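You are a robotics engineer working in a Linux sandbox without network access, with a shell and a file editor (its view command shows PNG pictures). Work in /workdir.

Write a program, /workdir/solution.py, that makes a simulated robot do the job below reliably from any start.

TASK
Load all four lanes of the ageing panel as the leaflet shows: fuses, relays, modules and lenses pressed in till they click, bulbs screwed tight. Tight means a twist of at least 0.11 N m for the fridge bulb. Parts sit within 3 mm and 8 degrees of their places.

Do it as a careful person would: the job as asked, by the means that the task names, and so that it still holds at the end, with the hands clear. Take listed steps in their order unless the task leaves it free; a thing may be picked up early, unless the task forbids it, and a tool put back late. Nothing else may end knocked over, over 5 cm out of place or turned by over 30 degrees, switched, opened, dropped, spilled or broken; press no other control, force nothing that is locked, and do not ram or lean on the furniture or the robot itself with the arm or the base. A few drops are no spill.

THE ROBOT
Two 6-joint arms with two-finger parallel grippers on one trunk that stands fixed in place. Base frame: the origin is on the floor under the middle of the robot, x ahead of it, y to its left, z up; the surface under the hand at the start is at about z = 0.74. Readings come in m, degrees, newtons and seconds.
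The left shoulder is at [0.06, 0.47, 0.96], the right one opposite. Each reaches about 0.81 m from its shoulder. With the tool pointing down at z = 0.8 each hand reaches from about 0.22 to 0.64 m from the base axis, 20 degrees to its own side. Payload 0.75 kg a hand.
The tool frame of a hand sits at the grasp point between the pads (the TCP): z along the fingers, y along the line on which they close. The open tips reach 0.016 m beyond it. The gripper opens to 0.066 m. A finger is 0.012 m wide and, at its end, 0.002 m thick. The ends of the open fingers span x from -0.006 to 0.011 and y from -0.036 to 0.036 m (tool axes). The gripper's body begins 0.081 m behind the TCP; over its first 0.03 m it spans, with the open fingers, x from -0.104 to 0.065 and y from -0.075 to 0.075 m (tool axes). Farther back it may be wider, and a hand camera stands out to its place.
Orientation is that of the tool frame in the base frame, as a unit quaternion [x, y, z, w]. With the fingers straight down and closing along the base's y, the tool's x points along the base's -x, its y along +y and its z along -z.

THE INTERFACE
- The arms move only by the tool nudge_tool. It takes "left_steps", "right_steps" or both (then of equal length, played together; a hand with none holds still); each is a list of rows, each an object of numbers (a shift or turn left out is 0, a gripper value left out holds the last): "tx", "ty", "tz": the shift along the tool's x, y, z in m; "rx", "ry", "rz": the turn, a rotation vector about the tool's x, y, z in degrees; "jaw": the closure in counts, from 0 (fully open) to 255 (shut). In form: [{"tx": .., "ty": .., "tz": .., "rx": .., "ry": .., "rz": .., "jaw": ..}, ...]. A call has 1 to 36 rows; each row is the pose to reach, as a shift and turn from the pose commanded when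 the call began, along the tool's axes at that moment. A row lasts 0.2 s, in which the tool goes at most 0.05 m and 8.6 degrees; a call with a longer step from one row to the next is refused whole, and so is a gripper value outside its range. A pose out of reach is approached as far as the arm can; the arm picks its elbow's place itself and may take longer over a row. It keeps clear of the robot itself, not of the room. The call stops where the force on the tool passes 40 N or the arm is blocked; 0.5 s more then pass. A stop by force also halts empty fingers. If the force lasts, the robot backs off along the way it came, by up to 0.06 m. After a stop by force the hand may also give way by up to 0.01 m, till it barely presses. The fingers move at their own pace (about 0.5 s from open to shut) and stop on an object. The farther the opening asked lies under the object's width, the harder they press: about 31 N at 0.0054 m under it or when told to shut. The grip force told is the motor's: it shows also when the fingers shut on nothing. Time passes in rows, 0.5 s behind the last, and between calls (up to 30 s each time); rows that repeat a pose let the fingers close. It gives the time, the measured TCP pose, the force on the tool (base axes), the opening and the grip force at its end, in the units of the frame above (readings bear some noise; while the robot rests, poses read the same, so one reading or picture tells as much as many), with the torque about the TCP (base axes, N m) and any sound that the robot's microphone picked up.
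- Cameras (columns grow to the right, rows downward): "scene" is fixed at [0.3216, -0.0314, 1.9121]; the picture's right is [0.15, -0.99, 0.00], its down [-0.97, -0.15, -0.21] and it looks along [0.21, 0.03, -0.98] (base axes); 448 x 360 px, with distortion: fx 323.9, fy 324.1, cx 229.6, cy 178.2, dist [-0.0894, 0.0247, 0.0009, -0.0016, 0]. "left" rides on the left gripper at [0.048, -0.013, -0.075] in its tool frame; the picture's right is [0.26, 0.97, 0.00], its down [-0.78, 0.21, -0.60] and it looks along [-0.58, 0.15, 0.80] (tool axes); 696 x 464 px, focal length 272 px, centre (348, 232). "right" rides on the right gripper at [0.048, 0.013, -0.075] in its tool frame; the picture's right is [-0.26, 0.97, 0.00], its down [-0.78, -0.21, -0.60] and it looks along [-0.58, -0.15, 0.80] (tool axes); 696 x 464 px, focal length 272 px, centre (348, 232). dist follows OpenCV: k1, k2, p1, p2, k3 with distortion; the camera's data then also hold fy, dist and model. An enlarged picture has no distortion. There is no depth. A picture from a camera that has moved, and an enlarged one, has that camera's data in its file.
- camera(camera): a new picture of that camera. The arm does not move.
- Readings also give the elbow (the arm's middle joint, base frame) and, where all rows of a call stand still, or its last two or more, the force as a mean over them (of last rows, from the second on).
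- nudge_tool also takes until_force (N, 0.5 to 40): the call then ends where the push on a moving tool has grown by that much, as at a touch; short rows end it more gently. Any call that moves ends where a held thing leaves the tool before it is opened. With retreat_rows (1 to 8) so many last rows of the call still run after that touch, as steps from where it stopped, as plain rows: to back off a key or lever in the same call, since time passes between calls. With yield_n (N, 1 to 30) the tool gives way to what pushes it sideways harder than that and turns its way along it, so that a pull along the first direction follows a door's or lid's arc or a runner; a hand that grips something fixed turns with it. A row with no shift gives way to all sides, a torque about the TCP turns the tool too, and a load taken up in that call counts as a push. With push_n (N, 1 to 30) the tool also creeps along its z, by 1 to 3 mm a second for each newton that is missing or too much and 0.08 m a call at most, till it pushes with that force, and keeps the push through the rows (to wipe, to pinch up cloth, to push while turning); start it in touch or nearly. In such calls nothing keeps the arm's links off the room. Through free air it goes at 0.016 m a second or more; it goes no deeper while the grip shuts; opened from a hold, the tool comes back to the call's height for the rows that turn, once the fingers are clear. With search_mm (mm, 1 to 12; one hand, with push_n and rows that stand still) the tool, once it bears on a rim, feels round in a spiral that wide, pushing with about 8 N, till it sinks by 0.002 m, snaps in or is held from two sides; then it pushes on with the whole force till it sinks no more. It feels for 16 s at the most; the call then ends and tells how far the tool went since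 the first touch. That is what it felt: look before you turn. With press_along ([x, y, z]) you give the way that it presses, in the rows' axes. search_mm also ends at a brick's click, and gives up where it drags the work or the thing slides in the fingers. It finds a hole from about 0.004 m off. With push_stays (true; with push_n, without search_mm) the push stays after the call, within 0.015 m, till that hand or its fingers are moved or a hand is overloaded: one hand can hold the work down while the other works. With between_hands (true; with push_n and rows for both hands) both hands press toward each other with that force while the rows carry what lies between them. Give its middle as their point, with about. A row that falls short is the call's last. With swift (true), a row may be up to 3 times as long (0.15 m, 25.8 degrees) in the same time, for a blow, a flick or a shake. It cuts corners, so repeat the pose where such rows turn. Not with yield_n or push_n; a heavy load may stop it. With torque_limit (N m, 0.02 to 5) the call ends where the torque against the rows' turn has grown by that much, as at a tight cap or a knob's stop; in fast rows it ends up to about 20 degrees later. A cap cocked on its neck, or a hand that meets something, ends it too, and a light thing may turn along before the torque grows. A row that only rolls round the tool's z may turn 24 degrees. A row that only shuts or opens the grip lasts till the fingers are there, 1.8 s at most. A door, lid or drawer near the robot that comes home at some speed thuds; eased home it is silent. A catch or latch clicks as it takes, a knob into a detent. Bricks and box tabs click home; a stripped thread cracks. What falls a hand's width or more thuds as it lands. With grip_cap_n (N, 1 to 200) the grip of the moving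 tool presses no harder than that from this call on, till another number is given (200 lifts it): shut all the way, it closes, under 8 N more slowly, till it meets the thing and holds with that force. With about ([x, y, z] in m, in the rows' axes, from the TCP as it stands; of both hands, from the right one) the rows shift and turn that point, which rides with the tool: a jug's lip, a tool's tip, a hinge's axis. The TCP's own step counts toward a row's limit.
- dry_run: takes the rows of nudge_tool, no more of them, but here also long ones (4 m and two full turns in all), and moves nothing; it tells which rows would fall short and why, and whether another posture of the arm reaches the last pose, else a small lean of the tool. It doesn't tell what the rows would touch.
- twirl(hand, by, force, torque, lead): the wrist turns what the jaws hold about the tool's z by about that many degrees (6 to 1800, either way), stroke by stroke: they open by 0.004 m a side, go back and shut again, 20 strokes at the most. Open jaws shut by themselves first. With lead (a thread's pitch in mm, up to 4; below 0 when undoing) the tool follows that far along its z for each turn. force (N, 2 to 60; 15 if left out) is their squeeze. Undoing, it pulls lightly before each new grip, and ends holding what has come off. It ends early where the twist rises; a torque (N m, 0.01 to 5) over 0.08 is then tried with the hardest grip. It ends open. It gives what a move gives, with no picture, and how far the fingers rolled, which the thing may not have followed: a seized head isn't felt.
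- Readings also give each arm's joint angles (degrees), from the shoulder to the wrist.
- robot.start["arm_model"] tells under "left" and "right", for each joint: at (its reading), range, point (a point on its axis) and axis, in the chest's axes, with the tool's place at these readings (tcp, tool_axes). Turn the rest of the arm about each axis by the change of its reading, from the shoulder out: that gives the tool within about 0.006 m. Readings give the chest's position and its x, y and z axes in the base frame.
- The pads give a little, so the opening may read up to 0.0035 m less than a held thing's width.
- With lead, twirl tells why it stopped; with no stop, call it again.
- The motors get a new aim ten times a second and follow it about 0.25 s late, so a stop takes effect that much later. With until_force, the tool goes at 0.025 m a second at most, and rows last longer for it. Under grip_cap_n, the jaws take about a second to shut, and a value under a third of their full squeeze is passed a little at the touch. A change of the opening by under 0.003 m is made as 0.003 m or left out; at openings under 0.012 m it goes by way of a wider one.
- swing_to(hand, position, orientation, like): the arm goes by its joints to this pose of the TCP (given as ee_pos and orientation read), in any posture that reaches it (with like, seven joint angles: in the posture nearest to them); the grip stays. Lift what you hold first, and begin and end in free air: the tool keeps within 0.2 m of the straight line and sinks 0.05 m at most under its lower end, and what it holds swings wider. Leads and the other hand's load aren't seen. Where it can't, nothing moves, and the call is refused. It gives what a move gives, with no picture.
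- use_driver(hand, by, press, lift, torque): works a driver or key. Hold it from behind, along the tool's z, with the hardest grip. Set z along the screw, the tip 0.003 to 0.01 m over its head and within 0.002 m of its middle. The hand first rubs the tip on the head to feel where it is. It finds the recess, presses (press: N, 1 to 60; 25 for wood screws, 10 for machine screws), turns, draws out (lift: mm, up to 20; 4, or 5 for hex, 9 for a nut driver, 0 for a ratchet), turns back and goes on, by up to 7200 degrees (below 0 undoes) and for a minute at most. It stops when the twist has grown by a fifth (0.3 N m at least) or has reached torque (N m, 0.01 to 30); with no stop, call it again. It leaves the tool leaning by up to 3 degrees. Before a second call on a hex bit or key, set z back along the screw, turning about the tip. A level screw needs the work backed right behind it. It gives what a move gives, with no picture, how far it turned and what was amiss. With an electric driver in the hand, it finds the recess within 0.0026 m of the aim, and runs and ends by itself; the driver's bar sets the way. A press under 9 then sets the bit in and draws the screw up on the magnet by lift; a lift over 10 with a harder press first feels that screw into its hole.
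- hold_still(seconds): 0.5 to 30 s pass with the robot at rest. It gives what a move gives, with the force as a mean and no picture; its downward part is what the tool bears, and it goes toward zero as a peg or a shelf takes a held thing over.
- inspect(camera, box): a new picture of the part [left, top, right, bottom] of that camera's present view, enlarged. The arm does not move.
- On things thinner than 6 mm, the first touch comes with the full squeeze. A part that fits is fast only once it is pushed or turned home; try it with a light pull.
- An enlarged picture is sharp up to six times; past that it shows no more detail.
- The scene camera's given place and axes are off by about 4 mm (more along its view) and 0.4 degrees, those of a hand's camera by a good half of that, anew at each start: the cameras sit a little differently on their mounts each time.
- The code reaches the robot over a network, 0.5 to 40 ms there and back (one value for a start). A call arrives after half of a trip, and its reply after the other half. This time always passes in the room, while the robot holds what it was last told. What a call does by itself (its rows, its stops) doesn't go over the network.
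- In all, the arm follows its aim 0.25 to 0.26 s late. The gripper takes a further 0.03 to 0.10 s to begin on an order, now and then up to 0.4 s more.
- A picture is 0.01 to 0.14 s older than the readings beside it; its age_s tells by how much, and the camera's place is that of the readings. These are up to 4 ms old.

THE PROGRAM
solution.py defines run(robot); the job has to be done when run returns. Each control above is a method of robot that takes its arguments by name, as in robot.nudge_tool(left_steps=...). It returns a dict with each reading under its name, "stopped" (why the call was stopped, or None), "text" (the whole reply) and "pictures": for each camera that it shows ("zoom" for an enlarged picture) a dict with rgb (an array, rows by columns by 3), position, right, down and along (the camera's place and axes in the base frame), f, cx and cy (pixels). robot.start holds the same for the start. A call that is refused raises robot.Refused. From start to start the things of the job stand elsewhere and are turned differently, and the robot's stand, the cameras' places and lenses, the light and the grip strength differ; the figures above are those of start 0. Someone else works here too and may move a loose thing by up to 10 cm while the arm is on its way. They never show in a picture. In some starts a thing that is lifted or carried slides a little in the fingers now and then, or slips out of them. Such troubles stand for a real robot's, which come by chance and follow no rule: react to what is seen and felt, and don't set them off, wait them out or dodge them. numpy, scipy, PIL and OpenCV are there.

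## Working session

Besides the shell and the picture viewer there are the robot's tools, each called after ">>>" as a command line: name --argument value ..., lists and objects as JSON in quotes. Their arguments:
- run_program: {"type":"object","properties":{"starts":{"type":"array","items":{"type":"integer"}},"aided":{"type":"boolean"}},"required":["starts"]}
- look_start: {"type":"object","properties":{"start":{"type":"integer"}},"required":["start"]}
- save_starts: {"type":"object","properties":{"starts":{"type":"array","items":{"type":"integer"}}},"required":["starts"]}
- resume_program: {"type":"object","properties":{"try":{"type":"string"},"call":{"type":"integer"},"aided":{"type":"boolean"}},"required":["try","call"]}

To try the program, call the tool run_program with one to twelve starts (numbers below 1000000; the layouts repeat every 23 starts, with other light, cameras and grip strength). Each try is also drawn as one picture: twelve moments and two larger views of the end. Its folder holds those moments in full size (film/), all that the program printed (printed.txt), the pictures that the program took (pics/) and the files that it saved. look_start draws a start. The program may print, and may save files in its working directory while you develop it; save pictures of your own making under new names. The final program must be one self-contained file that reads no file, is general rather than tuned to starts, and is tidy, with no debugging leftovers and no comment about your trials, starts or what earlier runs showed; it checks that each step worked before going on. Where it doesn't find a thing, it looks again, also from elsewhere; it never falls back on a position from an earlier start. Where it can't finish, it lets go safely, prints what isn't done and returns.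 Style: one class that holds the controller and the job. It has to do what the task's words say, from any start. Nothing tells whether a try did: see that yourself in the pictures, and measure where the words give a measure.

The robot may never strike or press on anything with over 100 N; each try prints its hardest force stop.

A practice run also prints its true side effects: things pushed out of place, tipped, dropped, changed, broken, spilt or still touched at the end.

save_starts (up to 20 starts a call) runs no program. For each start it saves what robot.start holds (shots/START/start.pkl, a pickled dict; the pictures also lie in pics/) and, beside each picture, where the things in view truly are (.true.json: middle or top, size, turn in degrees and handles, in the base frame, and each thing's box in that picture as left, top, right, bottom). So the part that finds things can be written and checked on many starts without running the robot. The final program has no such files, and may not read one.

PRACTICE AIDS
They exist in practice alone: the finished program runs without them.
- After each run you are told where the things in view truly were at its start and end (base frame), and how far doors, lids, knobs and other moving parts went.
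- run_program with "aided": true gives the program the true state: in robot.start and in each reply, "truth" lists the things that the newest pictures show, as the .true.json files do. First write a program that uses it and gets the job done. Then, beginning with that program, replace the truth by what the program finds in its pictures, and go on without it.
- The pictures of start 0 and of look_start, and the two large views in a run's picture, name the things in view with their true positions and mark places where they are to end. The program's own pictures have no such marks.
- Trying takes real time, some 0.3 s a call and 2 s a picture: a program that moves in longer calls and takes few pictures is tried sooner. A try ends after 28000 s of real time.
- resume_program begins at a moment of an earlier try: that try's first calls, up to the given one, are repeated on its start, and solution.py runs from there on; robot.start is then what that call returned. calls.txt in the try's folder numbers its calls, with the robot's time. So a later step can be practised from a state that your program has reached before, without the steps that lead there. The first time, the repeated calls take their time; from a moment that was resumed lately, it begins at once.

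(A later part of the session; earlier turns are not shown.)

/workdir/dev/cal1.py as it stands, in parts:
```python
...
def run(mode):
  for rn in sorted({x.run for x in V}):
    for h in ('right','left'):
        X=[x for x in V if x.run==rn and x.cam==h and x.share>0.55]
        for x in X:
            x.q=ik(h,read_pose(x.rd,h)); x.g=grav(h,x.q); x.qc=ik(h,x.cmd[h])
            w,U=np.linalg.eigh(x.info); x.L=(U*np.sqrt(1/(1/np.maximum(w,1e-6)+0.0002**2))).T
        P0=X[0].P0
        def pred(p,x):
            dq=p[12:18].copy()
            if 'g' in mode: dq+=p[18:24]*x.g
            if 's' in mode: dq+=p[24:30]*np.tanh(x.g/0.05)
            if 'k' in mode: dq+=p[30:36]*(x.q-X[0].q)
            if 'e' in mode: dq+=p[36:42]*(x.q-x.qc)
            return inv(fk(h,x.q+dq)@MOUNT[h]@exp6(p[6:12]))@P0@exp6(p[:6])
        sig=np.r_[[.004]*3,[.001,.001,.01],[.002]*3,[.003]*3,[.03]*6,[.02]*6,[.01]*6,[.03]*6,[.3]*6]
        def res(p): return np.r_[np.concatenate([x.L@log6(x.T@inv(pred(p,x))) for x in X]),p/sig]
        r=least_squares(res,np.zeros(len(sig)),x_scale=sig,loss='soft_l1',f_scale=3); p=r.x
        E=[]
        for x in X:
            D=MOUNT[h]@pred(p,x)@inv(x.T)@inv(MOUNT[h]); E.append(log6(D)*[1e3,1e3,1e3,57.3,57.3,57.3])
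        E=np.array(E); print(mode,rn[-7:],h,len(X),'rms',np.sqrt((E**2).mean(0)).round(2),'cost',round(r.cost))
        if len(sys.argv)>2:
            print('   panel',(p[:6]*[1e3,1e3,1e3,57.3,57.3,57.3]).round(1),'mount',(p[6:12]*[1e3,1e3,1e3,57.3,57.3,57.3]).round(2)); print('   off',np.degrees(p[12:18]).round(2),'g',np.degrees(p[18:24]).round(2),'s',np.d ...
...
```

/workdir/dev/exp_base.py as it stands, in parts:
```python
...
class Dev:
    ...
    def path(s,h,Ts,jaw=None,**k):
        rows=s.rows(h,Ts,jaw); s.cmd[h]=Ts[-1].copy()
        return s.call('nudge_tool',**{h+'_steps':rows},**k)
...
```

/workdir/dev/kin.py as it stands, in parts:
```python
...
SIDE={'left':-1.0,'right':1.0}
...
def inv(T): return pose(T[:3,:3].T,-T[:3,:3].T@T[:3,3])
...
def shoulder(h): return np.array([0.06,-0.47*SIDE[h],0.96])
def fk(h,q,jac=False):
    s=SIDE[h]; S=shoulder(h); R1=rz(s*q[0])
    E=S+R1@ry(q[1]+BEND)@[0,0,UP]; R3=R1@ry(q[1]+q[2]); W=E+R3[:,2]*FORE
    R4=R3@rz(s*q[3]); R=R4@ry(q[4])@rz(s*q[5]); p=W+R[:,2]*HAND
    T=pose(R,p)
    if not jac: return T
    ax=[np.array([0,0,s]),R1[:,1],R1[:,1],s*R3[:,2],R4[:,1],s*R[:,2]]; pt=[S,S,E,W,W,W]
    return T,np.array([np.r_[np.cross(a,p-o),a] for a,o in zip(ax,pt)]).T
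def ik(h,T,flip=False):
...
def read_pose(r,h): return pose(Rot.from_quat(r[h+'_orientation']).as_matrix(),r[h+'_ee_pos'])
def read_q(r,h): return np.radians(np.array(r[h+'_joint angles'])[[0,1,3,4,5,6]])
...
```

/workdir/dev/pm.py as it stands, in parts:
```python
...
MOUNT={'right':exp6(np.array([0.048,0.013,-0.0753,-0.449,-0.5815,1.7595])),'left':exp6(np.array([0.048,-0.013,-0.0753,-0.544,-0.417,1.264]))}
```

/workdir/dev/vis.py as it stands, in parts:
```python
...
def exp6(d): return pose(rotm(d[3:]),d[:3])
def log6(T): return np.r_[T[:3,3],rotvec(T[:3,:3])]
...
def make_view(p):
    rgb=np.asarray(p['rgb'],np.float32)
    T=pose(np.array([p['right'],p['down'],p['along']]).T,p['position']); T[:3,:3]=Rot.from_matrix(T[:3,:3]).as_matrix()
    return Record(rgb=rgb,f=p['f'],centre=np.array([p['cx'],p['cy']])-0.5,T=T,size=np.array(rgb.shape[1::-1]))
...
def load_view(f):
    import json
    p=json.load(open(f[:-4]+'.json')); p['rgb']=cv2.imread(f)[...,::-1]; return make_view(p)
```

>>> run_program --starts '[0]'

```text
start 0: the program ran to its end; ended at 76 s after 81 calls; force stops 0; side effects: none; picture: runs/012_start0/film.png
truly, at the start (base frame, m): banded fuse middle [0.544, 0.303, 0.753], turned 12.0 degrees; banded fuse middle [0.556, 0.247, 0.753], turned 12.0 degrees; banded fuse middle [0.567, 0.192, 0.753], turned 12.0 degrees; banded fuse middle [0.579, 0.133, 0.753], turned 12.0 degrees; blue relay middle [0.349, 0.263, 0.758], turned -117.0 degrees; black relay middle [0.361, 0.069, 0.758], turned -86.0 degrees; black relay middle [0.352, 0.02, 0.758], turned -123.0 degrees; blue relay middle [0.471, 0.199, 0.758], turned -109.0 degrees; chip module middle [0.446, -0.334, 0.746], turned -121.0 degrees; chip module middle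 [0.511, -0.371, 0.746], turned -100.0 degrees; chip module middle [0.393, -0.405, 0.746], turned -88.0 degrees; chip module middle [0.421, -0.515, 0.746], turned -80.0 degrees; clear lens middle [0.584, -0.338, 0.751], turned -86.0 degrees; orange lens middle [0.683, -0.37, 0.751], turned -106.0 degrees; clear lens middle [0.587, -0.444, 0.751], turned -91.0 degrees; orange lens middle [0.662, -0.528, 0.751], turned -76.0 degrees
truly, at the end (base frame, m): banded fuse middle [0.544, 0.303, 0.753], turned 12.0 degrees; banded fuse middle [0.556, 0.247, 0.753], turned 12.0 degrees; banded fuse middle [0.567, 0.192, 0.753], turned 12.0 degrees; banded fuse middle [0.579, 0.133, 0.753], turned 12.0 degrees; blue relay middle [0.349, 0.263, 0.758], turned -117.0 degrees; black relay middle [0.361, 0.069, 0.758], turned -86.0 degrees; black relay middle [0.352, 0.02, 0.758], turned -123.0 degrees; blue relay middle [0.471, 0.199, 0.758], turned -109.0 degrees; chip module middle [0.446, -0.334, 0.746], turned -121.0 degrees; chip module middle [0.511, -0.371, 0.746], turned -100.0 degrees; chip module middle [0.393, -0.405, 0.746], turned -88.0 degrees; chip module middle [0.421, -0.515, 0.746], turned -80.0 degrees; clear lens middle [0.584, -0.338, 0.751], turned -86.0 degrees; orange lens middle [0.683, -0.37, 0.751], turned -106.0 degrees; clear lens middle [0.587, -0.444, 0.751], turned -91.0 degrees; orange lens middle [0.662, -0.528, 0.751], turned -76.0 degrees
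```

```bash
cd /workdir; cat > dev/srv4.py <<'E'
import sys,glob; sys.path.insert(0,'dev')
from kin import *
O=pickle.load(open(sorted(glob.glob('runs/*/out.pkl'))[-1],'rb')); q0=O[0][2]; f=lambda v:' '.join('%5.2f'%x for x in v); g=lambda v:' '.join('%5.1f'%x for x in v)
for h,j,q,r in O:
    T=read_pose(r,h)
    print(j,'%.2f'%np.degrees((q-q0)[j%6]),'| read',g(np.degrees(read_q(r,h)-q0.round(6))),'| ik',f(np.degrees(ik(h,T)-q0)),'| p',g((T[:3,3]-fk(h,q)[:3,3])*1e3))
E
python3 dev/srv4.py
```

```text
5 0.00 | read   0.1   0.3   0.1   0.0   0.2   0.0 | ik  0.05  0.34  0.12  0.04  0.20  0.07 | p  -1.6  -1.1  -4.1
5 0.00 | read   0.1   0.3   0.1   0.0   0.2   0.0 | ik  0.10  0.36  0.13 -0.06  0.28  0.15 | p  -1.9  -1.2  -4.3
5 0.15 | read   0.1   0.3   0.2   0.0   0.2   0.0 | ik  0.11  0.37  0.17 -0.07  0.24  0.19 | p  -2.0  -1.2  -4.6
5 0.30 | read   0.1   0.4   0.2   0.0   0.2   0.0 | ik  0.11  0.40  0.19 -0.09  0.18  0.21 | p  -2.0  -1.2  -5.0
5 0.45 | read   0.1   0.5   0.2   0.0   0.2   0.2 | ik  0.09  0.54  0.19  0.00  0.17  0.40 | p  -2.2  -1.3  -6.3
5 0.60 | read   0.1   0.5   0.2   0.0   0.2   0.2 | ik  0.09  0.55  0.19 -0.00  0.15  0.41 | p  -2.2  -1.3  -6.4
5 0.75 | read   0.1   0.5   0.1   0.0   0.3   0.3 | ik  0.08  0.59  0.11  0.06  0.34  0.32 | p  -2.3  -1.6  -6.5
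5 0.90 | read   0.1   0.5   0.1   0.0   0.1   0.9 | ik  0.07  0.66 -0.04  0.16  0.30  0.84 | p  -2.0  -0.9  -6.5
5 1.05 | read   0.1   0.5   0.2   0.0   0.1   0.9 | ik  0.09  0.62  0.11  0.02  0.13  0.86 | p  -2.0  -1.0  -6.7
5 1.20 | read   0.1   0.6   0.2   0.0   0.1   0.9 | ik  0.05  0.54  0.29  0.00  0.03  0.86 | p  -2.1  -1.6  -6.8
5 1.05 | read   0.1   0.6   0.4   0.0  -0.1   1.0 | ik  0.09  0.69  0.30 -0.01  0.07  1.04 | p  -2.6  -1.7  -8.3
5 0.90 | read   0.1   0.6   0.5   0.0  -0.1   1.0 | ik  0.09  0.67  0.35 -0.02  0.04  1.06 | p  -2.7  -1.8  -8.4
5 0.75 | read   0.1   0.6   0.5   0.0  -0.1   1.0 | ik  0.10  0.68  0.39 -0.03  0.00  1.09 | p  -2.8  -1.8  -8.6
5 0.60 | read   0.1   0.6   0.5   0.0  -0.1   0.8 | ik  0.08  0.65  0.45 -0.02 -0.08  0.85 | p  -2.8  -1.9  -8.7
5 0.45 | read   0.1   0.6   0.5   0.0  -0.1   0.7 | ik  0.08  0.65  0.48 -0.01 -0.12  0.73 | p  -2.8  -1.9  -8.8
5 0.30 | read   0.1   0.6   0.5   0.0  -0.1   0.7 | ik  0.06  0.64  0.54 -0.02 -0.17  0.73 | p  -2.8  -2.1  -9.0
5 0.15 | read   0.1   0.6   0.5   0.0  -0.1   0.3 | ik  0.05  0.62  0.58  0.01 -0.23  0.49 | p  -2.8  -2.1  -9.0
5 0.00 | read   0.1   0.6   0.5   0.0  -0.1   0.3 | ik  0.05  0.63  0.58  0.00 -0.24  0.50 | p  -2.8  -2.1  -9.1
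4 0.00 | read   0.1   0.6   0.5   0.0  -0.1   0.3 | ik  0.05  0.63  0.58  0.00 -0.24  0.50 | p  -2.8  -2.1  -9.1
4 0.00 | read   0.1   0.6   0.5   0.0  -0.1   0.3 | ik  0.04  0.65  0.57  0.00 -0.25  0.49 | p  -2.7  -2.1  -9.2
4 0.15 | read   0.1   0.6   0.6   0.0  -0.2   0.3 | ik  0.09  0.65  0.61 -0.08 -0.20  0.47 | p  -2.8  -1.8  -9.3
4 0.30 | read   0.1   0.6   0.6   0.2   0.2   0.0 | ik  0.04  0.66  0.54  0.29  0.24  0.02 | p  -3.6  -2.2  -9.6
4 0.45 | read   0.1   0.6   0.6   0.2   0.3   0.0 | ik  0.08  0.65  0.61  0.09  0.23  0.06 | p  -3.3  -2.0  -9.5
4 0.60 | read   0.1   0.6   0.6   0.2   0.3   0.0 | ik  0.08  0.65  0.61  0.09  0.23  0.06 | p  -3.1  -1.5  -9.4
4 0.75 | read   0.1   0.6   0.6   0.1   0.3   0.0 | ik  0.06  0.62  0.66  0.09  0.20  0.05 | p  -2.8  -1.3  -9.3
4 0.90 | read   0.1   0.6   0.6   0.4   0.5  -0.4 | ik  0.03  0.64  0.65  0.41  0.44 -0.31 | p  -3.5  -1.3  -9.8
4 1.05 | read   0.1   0.6   0.6   0.4   0.5  -0.4 | ik  0.02  0.66  0.63  0.42  0.45 -0.32 | p  -3.1  -0.9  -9.7
4 1.20 | read   0.1   0.7   0.6  -0.2   0.9   0.3 | ik  0.05  0.72  0.49 -0.13  1.01  0.35 | p  -2.4  -2.2  -9.3
4 1.05 | read   0.1   0.7   0.6  -0.2   0.9   0.3 | ik  0.05  0.72  0.49 -0.13  1.01  0.35 | p  -2.6  -2.7  -9.4
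4 0.90 | read   0.1   0.7   0.6   0.0   0.7  -0.2 | ik  0.11  0.68  0.60 -0.16  0.73  0.02 | p  -3.1  -2.3  -9.6
4 0.75 | read   0.1   0.7   0.6   0.0   0.7  -0.2 | ik  0.11  0.69  0.61 -0.16  0.71  0.03 | p  -3.3  -2.8  -9.8
4 0.60 | read   0.1   0.7   0.6   0.0   0.7  -0.2 | ik  0.09  0.65  0.71 -0.10  0.56  0.02 | p  -3.7  -3.1 -10.0
4 0.45 | read   0.1   0.7   0.5   0.2   0.7  -0.2 | ik  0.08  0.66  0.68  0.11  0.57  0.00 | p  -4.2  -3.3 -10.2
4 0.30 | read   0.1   0.7   0.5   0.2   0.5  -0.2 | ik  0.03  0.69  0.57  0.17  0.37 -0.06 | p  -3.6  -3.0 -10.0
4 0.15 | read   0.1   0.7   0.5   0.1   0.4  -0.2 | ik  0.02  0.71  0.55  0.17  0.37 -0.07 | p  -3.7  -3.5 -10.1
4 0.00 | read   0.1   0.7   0.5   0.1   0.4  -0.2 | ik  0.02  0.73  0.52  0.15  0.38 -0.06 | p  -3.9  -3.8 -10.2
3 0.00 | read   0.1   0.7   0.5   0.1   0.4  -0.2 | ik  0.02  0.74  0.46  0.16  0.41 -0.07 | p  -3.8  -3.7 -10.1
3 0.00 | read   0.1   0.7   0.5   0.1   0.4  -0.2 | ik  0.01  0.76  0.44  0.17  0.42 -0.09 | p  -3.7  -3.7 -10.1
3 0.15 | read   0.1   0.7   0.5   0.1   0.4  -0.2 | ik  0.02  0.77  0.42  0.17  0.43 -0.08 | p  -3.4  -3.8 -10.0
3 0.30 | read   0.1   0.7   0.5   0.3   0.4  -0.3 | ik  0.10  0.79  0.41  0.15  0.45  0.01 | p  -3.5  -3.5  -9.9
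3 0.45 | read   0.1   0.7   0.4   0.3   0.4  -0.3 | ik  0.10  0.81  0.36  0.15  0.47 -0.00 | p  -3.1  -3.7  -9.8
3 0.60 | read   0.1   0.7   0.4   0.8  -0.1  -0.4 | ik  0.05  0.76  0.48  0.74 -0.12 -0.27 | p  -3.1  -2.1 -10.0
3 0.75 | read   0.1   0.7   0.5   0.8  -0.1  -0.4 | ik  0.05  0.74  0.53  0.73 -0.15 -0.25 | p  -2.9  -2.4  -9.9
3 0.90 | read   0.1   0.7   0.5   0.8  -0.1   0.0 | ik  0.04  0.82  0.37  0.82  0.05  0.12 | p  -2.5  -2.6  -9.9
3 1.05 | read  -0.0   0.7   0.5   0.8  -0.1   0.0 | ik  0.04  0.81  0.42  0.81  0.02  0.13 | p  -2.3  -2.9  -9.9
3 1.20 | read   0.1   0.7   0.5   0.8  -0.1   0.3 | ik  0.02  0.78  0.49  0.85 -0.09  0.35 | p  -2.0  -3.2  -9.9
3 1.05 | read   0.1   0.7   0.5   0.8  -0.1   0.3 | ik  0.03  0.78  0.52  0.84 -0.11  0.36 | p  -2.4  -2.9 -10.1
3 0.90 | read   0.1   0.7   0.6   0.8  -0.1   0.3 | ik  0.01  0.71  0.67  0.83 -0.19  0.38 | p  -2.9  -3.1 -10.3
3 0.75 | read   0.1   0.7   0.6   0.8  -0.1   0.3 | ik  0.02  0.69  0.72  0.82 -0.22  0.40 | p  -3.4  -3.0 -10.5
3 0.60 | read   0.1   0.7   0.6   0.8  -0.1  -0.2 | ik  0.02  0.72  0.68  0.80 -0.18 -0.07 | p  -3.6  -2.8 -10.7
3 0.45 | read   0.1   0.7   0.6   0.8   0.0  -0.4 | ik  0.04  0.72  0.66  0.75 -0.11 -0.26 | p  -4.0  -2.7 -10.8
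3 0.30 | read  -0.0   0.7   0.5   0.4  -0.1  -0.2 | ik  0.00  0.76  0.57  0.43 -0.10 -0.14 | p  -3.1  -2.8 -10.5
3 0.15 | read  -0.0   0.7   0.6   0.4  -0.1  -0.2 | ik -0.01  0.75  0.59  0.43 -0.11 -0.14 | p  -3.5  -2.7 -10.7
3 0.00 | read  -0.0   0.7   0.6   0.4  -0.1  -0.2 | ik -0.01  0.75  0.59  0.43 -0.11 -0.14 | p  -3.8  -2.5 -10.8
0 0.00 | read  -0.0   0.7   0.6   0.4  -0.1  -0.2 | ik -0.01  0.76  0.57  0.43 -0.11 -0.15 | p  -3.7  -2.5 -10.8
0 0.00 | read  -0.0   0.8   0.5   0.4  -0.1  -0.2 | ik -0.01  0.78  0.55  0.44 -0.09 -0.15 | p  -3.7  -2.4 -10.8
0 0.15 | read  -0.0   0.8   0.5   0.4  -0.1  -0.2 | ik -0.02  0.79  0.52  0.44 -0.09 -0.16 | p  -2.6  -3.5 -10.8
0 0.30 | read   0.1   0.8   0.5   0.3  -0.1  -0.3 | ik  0.09  0.84  0.43  0.37  0.06 -0.17 | p  -2.2  -4.0 -10.8
0 0.45 | read   0.3   0.8   0.5   0.3   0.1  -0.3 | ik  0.29  0.75  0.57  0.33  0.04 -0.17 | p  -2.8  -4.1 -10.7
0 0.60 | read   0.4   0.8   0.5   0.3   0.2  -0.3 | ik  0.38  0.79  0.53  0.27  0.18 -0.07 | p  -2.3  -5.0 -10.8
0 0.75 | read   0.6   0.8   0.5   0.3   0.2   0.0 | ik  0.69  0.85  0.40  0.22  0.35  0.23 | p  -3.1  -3.9 -10.7
0 0.90 | read   0.9   0.8   0.4   0.1   0.2  -0.1 | ik  0.83  0.82  0.45  0.09  0.22  0.00 | p  -2.7  -4.0 -10.6
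0 1.05 | read   0.9   0.8   0.5   0.2   0.2  -0.1 | ik  0.87  0.86  0.35  0.22  0.35 -0.06 | p  -2.2  -4.7 -10.6
0 1.20 | read   1.1   0.8   0.4   0.2   0.2  -0.1 | ik  1.01  0.84  0.39  0.27  0.26 -0.05 | p  -2.2  -4.5 -10.6
0 1.05 | read   1.1   0.8   0.5   0.2   0.2  -0.1 | ik  1.01  0.84  0.39  0.27  0.26 -0.05 | p  -3.2  -3.5 -10.6
0 0.90 | read   1.1   0.8   0.5   0.2   0.2  -0.1 | ik  1.01  0.85  0.39  0.26  0.25 -0.04 | p  -4.1  -2.4 -10.7
0 0.75 | read   0.9   0.8   0.5   0.2   0.2  -0.3 | ik  0.89  0.81  0.48  0.29  0.15 -0.27 | p  -4.5  -2.1 -10.8
0 0.60 | read   0.7   0.8   0.5   0.3   0.1  -0.4 | ik  0.71  0.82  0.48  0.12  0.14 -0.24 | p  -3.9  -2.6 -10.7
0 0.45 | read   0.6   0.8   0.5   0.3   0.1  -0.4 | ik  0.58  0.86  0.39  0.27  0.22 -0.35 | p  -4.3  -2.1 -10.8
0 0.30 | read   0.3   0.8   0.5   0.4   0.1  -0.5 | ik  0.34  0.82  0.51  0.30  0.12 -0.35 | p  -4.0  -2.8 -11.0
0 0.15 | read   0.3   0.8   0.5   0.2  -0.1   0.1 | ik  0.32  0.80  0.50  0.14 -0.10  0.22 | p  -4.0  -1.4 -10.5
0 0.00 | read   0.3   0.8   0.5   0.2   0.0  -0.1 | ik  0.22  0.83  0.44  0.23  0.03 -0.07 | p  -4.6  -1.1 -10.6
9 0.00 | read   0.3   0.8   0.5   0.2   0.0  -0.1 | ik  0.22  0.83  0.44  0.23  0.03 -0.07 | p  -4.6  -1.1 -10.6
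9 0.00 | read   0.2   0.8   0.5   0.2   0.0  -0.1 | ik  0.22  0.82  0.44  0.23  0.04 -0.08 | p  -4.6  -1.1 -10.5
9 0.00 | read   0.2   0.8   0.4   0.2   0.0  -0.1 | ik  0.20  0.82  0.44  0.24  0.04 -0.10 | p  -4.5  -1.2 -10.5
9 0.00 | read   0.2   0.8   0.4   0.2   0.0  -0.1 | ik  0.20  0.82  0.44  0.24  0.04 -0.10 | p  -4.5  -1.2 -10.5
9 0.00 | read   0.2   0.8   0.4   0.2   0.0  -0.1 | ik  0.20  0.80  0.47  0.24  0.02 -0.10 | p  -4.5  -1.3 -10.5
9 0.00 | read   0.2   0.8   0.4   0.2   0.0  -0.1 | ik  0.19  0.82  0.44  0.24  0.03 -0.11 | p  -4.4  -1.3 -10.5
9 0.00 | read   0.2   0.8   0.4   0.2   0.0  -0.1 | ik  0.18  0.80  0.47  0.24  0.02 -0.12 | p  -4.4  -1.4 -10.5
9 0.00 | read   0.2   0.8   0.4   0.2   0.0  -0.1 | ik  0.21  0.86  0.37  0.17  0.16 -0.08 | p  -4.4  -1.4 -10.5
```

```bash
cd /workdir; cat > dev/srv5.py <<'E'
import sys; sys.path.insert(0,'dev')
from kin import *
for run in ('008_start0','008_start5','008_start10'):
  L=pickle.load(open(f'runs/{run}/log.pkl','rb'))
  for h in SIDE:
    D=[]; prev=None
    for name,kw,r,cmd,ps in L:
        if 'left_ee_pos' not in r: continue
        q=ik(h,read_pose(r,h)); qc=ik(h,cmd[h])
        if q is None or qc is None: prev=None; continue
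        if prev is not None and (kw.get('hand')==h or h+'_steps' in kw) and np.abs(q-qc).max()<0.1:
            W=read_pose(r,h); W=W[:3,3]-W[:3,2]*HAND*0.5-shoulder(h)
            D.append((np.degrees(q-prev),np.degrees(q-qc),np.hypot(*W[:2])))
        prev=q
    dq,e,rr=map(np.array,zip(*D)); s=''
    for j in range(6):
        k=np.abs(dq[:,j])>0.4; A=np.c_[np.ones(k.sum()),np.sign(dq[k,j]),rr[k]-0.5]; c=np.linalg.lstsq(A,e[k,j],rcond=None)[0]
        s+=' | %5.2f %5.2f %4.1f (%.2f)'%(*c,(e[k,j]-A@c).std())
    print(run[-7:],h[0],s)
E
python3 dev/srv5.py
```

```text
_start0 l  |  0.01 -0.02  0.3 (0.12) |  1.09 -0.90  3.7 (0.21) |  0.48 -0.41  0.1 (0.38) | -0.16 -0.26  1.3 (0.34) |  0.03 -0.22  0.9 (0.29) |  0.11 -0.21 -0.5 (0.38)
_start0 r  |  0.03 -0.03 -0.7 (0.13) |  1.13 -0.85  2.9 (0.15) |  0.47 -0.44  1.1 (0.24) |  0.02 -0.22  1.0 (0.26) |  0.03 -0.27 -0.5 (0.22) | -0.02 -0.19  0.0 (0.22)
_start5 l  |  0.02 -0.02 -0.8 (0.10) |  1.05 -0.85  3.5 (0.19) |  0.56 -0.38  0.9 (0.33) |  0.03 -0.26  0.1 (0.32) | -0.05 -0.25  0.0 (0.25) | -0.03 -0.25  1.6 (0.33)
_start5 r  | -0.00 -0.05 -0.2 (0.13) |  1.12 -0.75  3.0 (0.21) |  0.38 -0.46 -0.5 (0.38) | -0.00 -0.21  0.2 (0.31) |  0.05 -0.21  0.7 (0.27) | -0.05 -0.17 -0.2 (0.24)
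start10 l  |  0.01  0.01  0.0 (0.16) |  1.07 -0.88  3.3 (0.17) |  0.51 -0.48 -0.3 (0.28) | -0.03 -0.20  0.7 (0.27) | -0.01 -0.23  0.8 (0.23) |  0.05 -0.23 -0.3 (0.28)
start10 r  |  0.01  0.01 -0.5 (0.19) |  1.12 -0.82  2.5 (0.25) |  0.50 -0.41  1.9 (0.38) | -0.00 -0.24  0.4 (0.21) |  0.02 -0.19 -0.9 (0.27) |  0.01 -0.18  0.1 (0.23)
```

```bash
cd /workdir; cat runs/007_start0/pics/038_right.json; echo; cat runs/007_start0/pics/039_zoom.json; echo; cat runs/007_start0/pics/003_zoom.json; echo; cat runs/007_start0/pics/000_scene.json; echo; cat > dev/t9.py <<'E'
import sys; sys.path.insert(0,'dev')
from pm import *
for h in SIDE:
    E=[];F=[]
    for i in range(40):
        s=pickle.load(open(f'shots/{i}/start.pkl','rb')); v=make_view(s['pictures'][h]); E.append(log6(inv(MOUNT[h])@inv(read_pose(s,h))@v.T)); F.append(v.f)
    E=np.array(E)*[1e3,1e3,1e3,57.3,57.3,57.3]; print(h,E.mean(0),E.std(0),np.min(F),np.max(F))
    print(np.round(log6(MOUNT[h]@exp6(E.mean(0)/[1e3,1e3,1e3,57.3,57.3,57.3])),5))
p=s['pictures']['left']; print({k:v for k,v in p.items() if k!='rgb'})
for i in range(0,40):
    s=pickle.load(open(f'shots/{i}/start.pkl','rb')); p=s['pictures']['scene']; print(i,np.round(p['position'],2),round(p['f']),end='; ')
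E
python3 dev/t9.py
```

```text
{"position": [0.3888, -0.3284, 0.8532], "right": [0.2458, 0.9657, 0.084], "down": [0.5308, -0.2066, 0.822], "along": [0.8111, -0.1575, -0.5634], "f": 272.3, "cx": 348.0, "cy": 232.0, "age_s": 0.046}
{"position": [0.3888, -0.3284, 0.8532], "right": [0.2458, 0.9657, 0.084], "down": [0.5308, -0.2066, 0.822], "along": [0.8111, -0.1575, -0.5634], "f": 815.2, "cx": 348.0, "cy": 514.9, "age_s": 0.053}
{"position": [0.3216, -0.0314, 1.9121], "right": [0.1538, -0.9881, 0.0], "down": [-0.9657, -0.1503, -0.212], "along": [0.2094, 0.0326, -0.9773], "f": 2765.4, "cx": 168.9, "cy": 223.6, "age_s": 0.071}
{"position": [0.3216, -0.0314, 1.9121], "right": [0.1538, -0.9881, 0.0], "down": [-0.9657, -0.1503, -0.212], "along": [0.2094, 0.0326, -0.9773], "f": 323.9, "cx": 229.6, "cy": 178.2, "fy": 324.1, "dist": [-0.0894, 0.0247, 0.0009, -0.0016, 0], "model": "radial", "age_s": 0.073}
left [ 0.0772  0.236   0.2971 -0.027  -0.0232 -0.0071] [0.8407 0.9465 0.5207 0.0742 0.0683 0.0578] 272.3 272.3
[ 0.0477 -0.0128 -0.0752 -0.5441 -0.4177  1.2639]
right [-0.2829  0.3295  0.2364  0.0124 -0.0623 -0.0337] [0.5324 0.4439 0.3045 0.0749 0.0537 0.048 ] 272.3 272.3
[ 0.0477  0.0126 -0.0753 -0.4477 -0.5821  1.7593]
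{'position': array([0.2844, 0.1057, 1.0806]), 'right': array([-0.2517,  0.9677,  0.013 ]), 'down': array([0.7813, 0.1952, 0.5928]), 'along': array([ 0.5711,  0.1594, -0.8052]), 'f': 272.3, 'cx': 348.0, 'cy': 232.0, 'age_s': 0.046}
0 [ 0.32 -0.03  1.91] 324; 1 [ 0.22 -0.27  1.84] 324; 2 [ 0.22 -0.36  1.82] 329; 3 [0.15 0.06 2.18] 444; 4 [ 0.27 -0.18  1.91] 368; 5 [ 0.37 -0.41  1.8 ] 287; 6 [ 0.3  -0.3   1.86] 320; 7 [ 0.34 -0.09  1.86] 299; 8 [ 0.36 -0.26  1.85] 292; 9 [ 0.12 -0.28  2.2 ] 444; 10 [ 0.2  -0.87  1.42] 336; 11 [0.28 0.06 1.93] 398; 12 [ 0.33 -0.13  1.84] 308; 13 [ 0.18 -0.12  1.87] 364; 14 [0.27 0.34 2.14] 427; 15 [ 0.38 -0.35  1.83] 282; 16 [ 0.1  -0.34  2.17] 444; 17 [ 0.11 -0.44  2.17] 444; 18 [ 0.27 -0.34  1.86] 283; 19 [ 0.21 -0.23  1.86] 373; 20 [ 0.29 -0.48  1.8 ] 293; 21 [ 0.31 -0.26  1.85] 325; 22 [ 0.28 -0.18  1.86] 330; 23 [ 0.1  -0.29  2.21] 441; 24 [ 0.13 -0.28  1.81] 360; 25 [ 0.24 -0.13  1.87] 337; 26 [ 0.29 -0.05  1.86] 374; 27 [ 0.2  -0.15  1.89] 404; 28 [ 0.33 -0.35  1.81] 293; 29 [ 0.29 -0.09  1.88] 370; 30 [ 0.36 -0.23  1.86] 303; 31 [ 0.38 -0.33  1.84] 279; 32 [ 0.42 -1.07  1.84] 419; 33 [ 0.28 -0.38  1.82] 294; 34 [0.45 0.5  1.77] 348; 35 [ 0.27 -0.31  1.81] 309; 36 [ 0.16 -0.33  1.83] 328; 37 [ 0.06 -0.8   1.46] 375; 38 [ 0.25 -0.55  2.12] 402; 39 [0.39 0.22 1.85] 302; 
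```

```bash
cd /workdir; cat > dev/t9.py <<'E'
import sys; sys.path.insert(0,'dev')
from pm import *
V=pickle.load(open('dev/views3.pkl','rb'))
for rn in sorted({x.run for x in V}):
  for h in SIDE:
    E=np.array([log6(inv(MOUNT[h])@inv(read_pose(x.rd,h))@load_view(x.f).T) for x in V if x.run==rn and x.cam==h])*[1e3,1e3,1e3,57.3,57.3,57.3]
    s=pickle.load(open(f'shots/{rn.split("start")[1]}/start.pkl','rb')); e=log6(inv(MOUNT[h])@inv(read_pose(s,h))@make_view(s['pictures'][h]).T)*[1e3,1e3,1e3,57.3,57.3,57.3]
    print(rn,h,E.mean(0).round(2),E.std(0).round(2),e.round(2))
E
python3 dev/t9.py
```

```text
runs/008_start0 left [-0.45 -0.07 -0.28 -0.02 -0.01 -0.03] [0.57 0.23 0.43 0.05 0.06 0.04] [ 0.35 -0.54 -0.12  0.01  0.    0.02]
runs/008_start0 right [ 0.24  0.22  0.2   0.    0.   -0.01] [0.21 0.2  0.35 0.05 0.06 0.04] [ 0.69 -0.21 -0.1   0.04 -0.08 -0.01]
runs/008_start10 left [-0.57  0.12 -0.03  0.16  0.04 -0.01] [0.42 0.27 0.44 0.05 0.06 0.1 ] [-0.13 -0.65 -0.21  0.09  0.18  0.02]
runs/008_start10 right [0.14 0.14 0.12 0.07 0.1  0.05] [0.29 0.22 0.28 0.12 0.08 0.07] [-0.29 -0.42  0.09  0.19  0.03 -0.06]
runs/008_start5 left [-0.52  0.61  1.12 -0.08 -0.04  0.04] [0.49 0.33 0.48 0.05 0.05 0.04] [-0.96  0.22  0.32 -0.1   0.05  0.  ]
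runs/008_start5 right [-0.22  0.06 -0.17 -0.08 -0.04 -0.06] [0.48 0.26 0.17 0.04 0.06 0.05] [-0.62 -0.03 -0.21 -0.01 -0.08 -0.05]
```

```bash
cd /workdir; sed -i "s/x.q=ik(h,read_pose(x.rd,h));/x.q=ik(h,load_view(x.f).T@inv(MOUNT[h])) if 'C' in mode else read_q(x.rd,h) if 'J' in mode else ik(h,read_pose(x.rd,h));/" dev/cal1.py; OMP_NUM_THREADS=1 python3 dev/cal1.py C,J
```

```text
C _start0 right 34 rms [0.18 0.18 0.32 0.07 0.08 0.03] cost 94
C _start0 left 26 rms [0.24 0.34 0.59 0.14 0.12 0.06] cost 95
C start10 right 34 rms [0.16 0.3  0.56 0.17 0.07 0.04] cost 113
C start10 left 26 rms [0.25 0.3  0.41 0.08 0.08 0.04] cost 101
C _start5 right 33 rms [0.22 0.18 0.3  0.07 0.08 0.03] cost 76
C _start5 left 26 rms [0.22 0.19 0.39 0.08 0.09 0.08] cost 77
J _start0 right 34 rms [0.28 0.31 0.36 0.07 0.09 0.05] cost 172
J _start0 left 26 rms [0.4  0.45 0.63 0.14 0.11 0.08] cost 176
J start10 right 34 rms [0.32 0.32 0.58 0.18 0.09 0.05] cost 189
J start10 left 26 rms [0.36 0.34 0.49 0.1  0.11 0.06] cost 177
J _start5 right 33 rms [0.3  0.29 0.39 0.07 0.09 0.05] cost 169
J _start5 left 26 rms [0.29 0.35 0.59 0.09 0.09 0.08] cost 161
```

```bash
cd /workdir; cat > dev/t9.py <<'E'
import sys; sys.path.insert(0,'dev')
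from pm import *
V=pickle.load(open('dev/views3.pkl','rb'))
for rn in sorted({x.run for x in V}):
  for h in SIDE:
    X=[x for x in V if x.run==rn and x.cam==h]
    D=np.array([(load_view(x.f).T@inv(MOUNT[h]))[:3,3]-read_pose(x.rd,h)[:3,3] for x in X])*1e3
    A=np.vstack([np.c_[read_pose(x.rd,h)[:3,:3],np.eye(3)] for x in X]); c=np.linalg.lstsq(A,D.ravel(),rcond=None)[0]
    G=np.array([fk(h,read_q(x.rd,h))[:3,3]-read_pose(x.rd,h)[:3,3] for x in X])*1e3
    print(rn,h,'base mean',D.mean(0).round(2),D.std(0).round(2),'tool',c[:3].round(2),'base',c[3:].round(2),'res',(D.ravel()-A@c).reshape(-1,3).std(0).round(2),'fk',G.mean(0).round(2),G.std(0).round(2))
E
python3 dev/t9.py
```

```text
runs/008_start0 left base mean [-0.77 -0.26  0.16] [0.19 0.35 0.15] tool [-0.45  0.37  0.15] base [-1.26 -0.22  0.07] res [0.19 0.15 0.13] fk [-0.14  0.01 -0.04] [0.3  0.24 0.35]
runs/008_start0 right base mean [0.03 0.4  0.11] [0.17 0.36 0.18] tool [-0.45 -0.41  0.23] base [-0.49  0.51  0.15] res [0.11 0.13 0.16] fk [-0.11 -0.1  -0.02] [0.25 0.25 0.3 ]
runs/008_start10 left base mean [-0.55 -0.51 -0.06] [0.19 0.33 0.19] tool [-0.23  0.44  0.44] base [-1.07 -0.59  0.21] res [0.14 0.15 0.2 ] fk [-0.05  0.05  0.03] [0.29 0.24 0.3 ]
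runs/008_start10 right base mean [-0.29  0.4  -0.01] [0.16 0.36 0.19] tool [-0.24 -0.32  0.52] base [-0.68  0.42  0.4 ] res [0.13 0.17 0.2 ] fk [-0.05 -0.09 -0.02] [0.23 0.31 0.36]
runs/008_start5 left base mean [ 0.69 -1.44  0.14] [0.16 0.29 0.2 ] tool [-0.48  0.32 -0.01] base [ 0.25 -1.33 -0.06] res [0.13 0.14 0.17] fk [0.06 0.05 0.06] [0.29 0.24 0.41]
runs/008_start5 right base mean [-0.08 -0.41  0.23] [0.15 0.37 0.19] tool [-0.4  -0.37  0.3 ] base [-0.57 -0.49  0.35] res [0.13 0.14 0.17] fk [-0.02 -0.13  0.08] [0.24 0.25 0.29]
```

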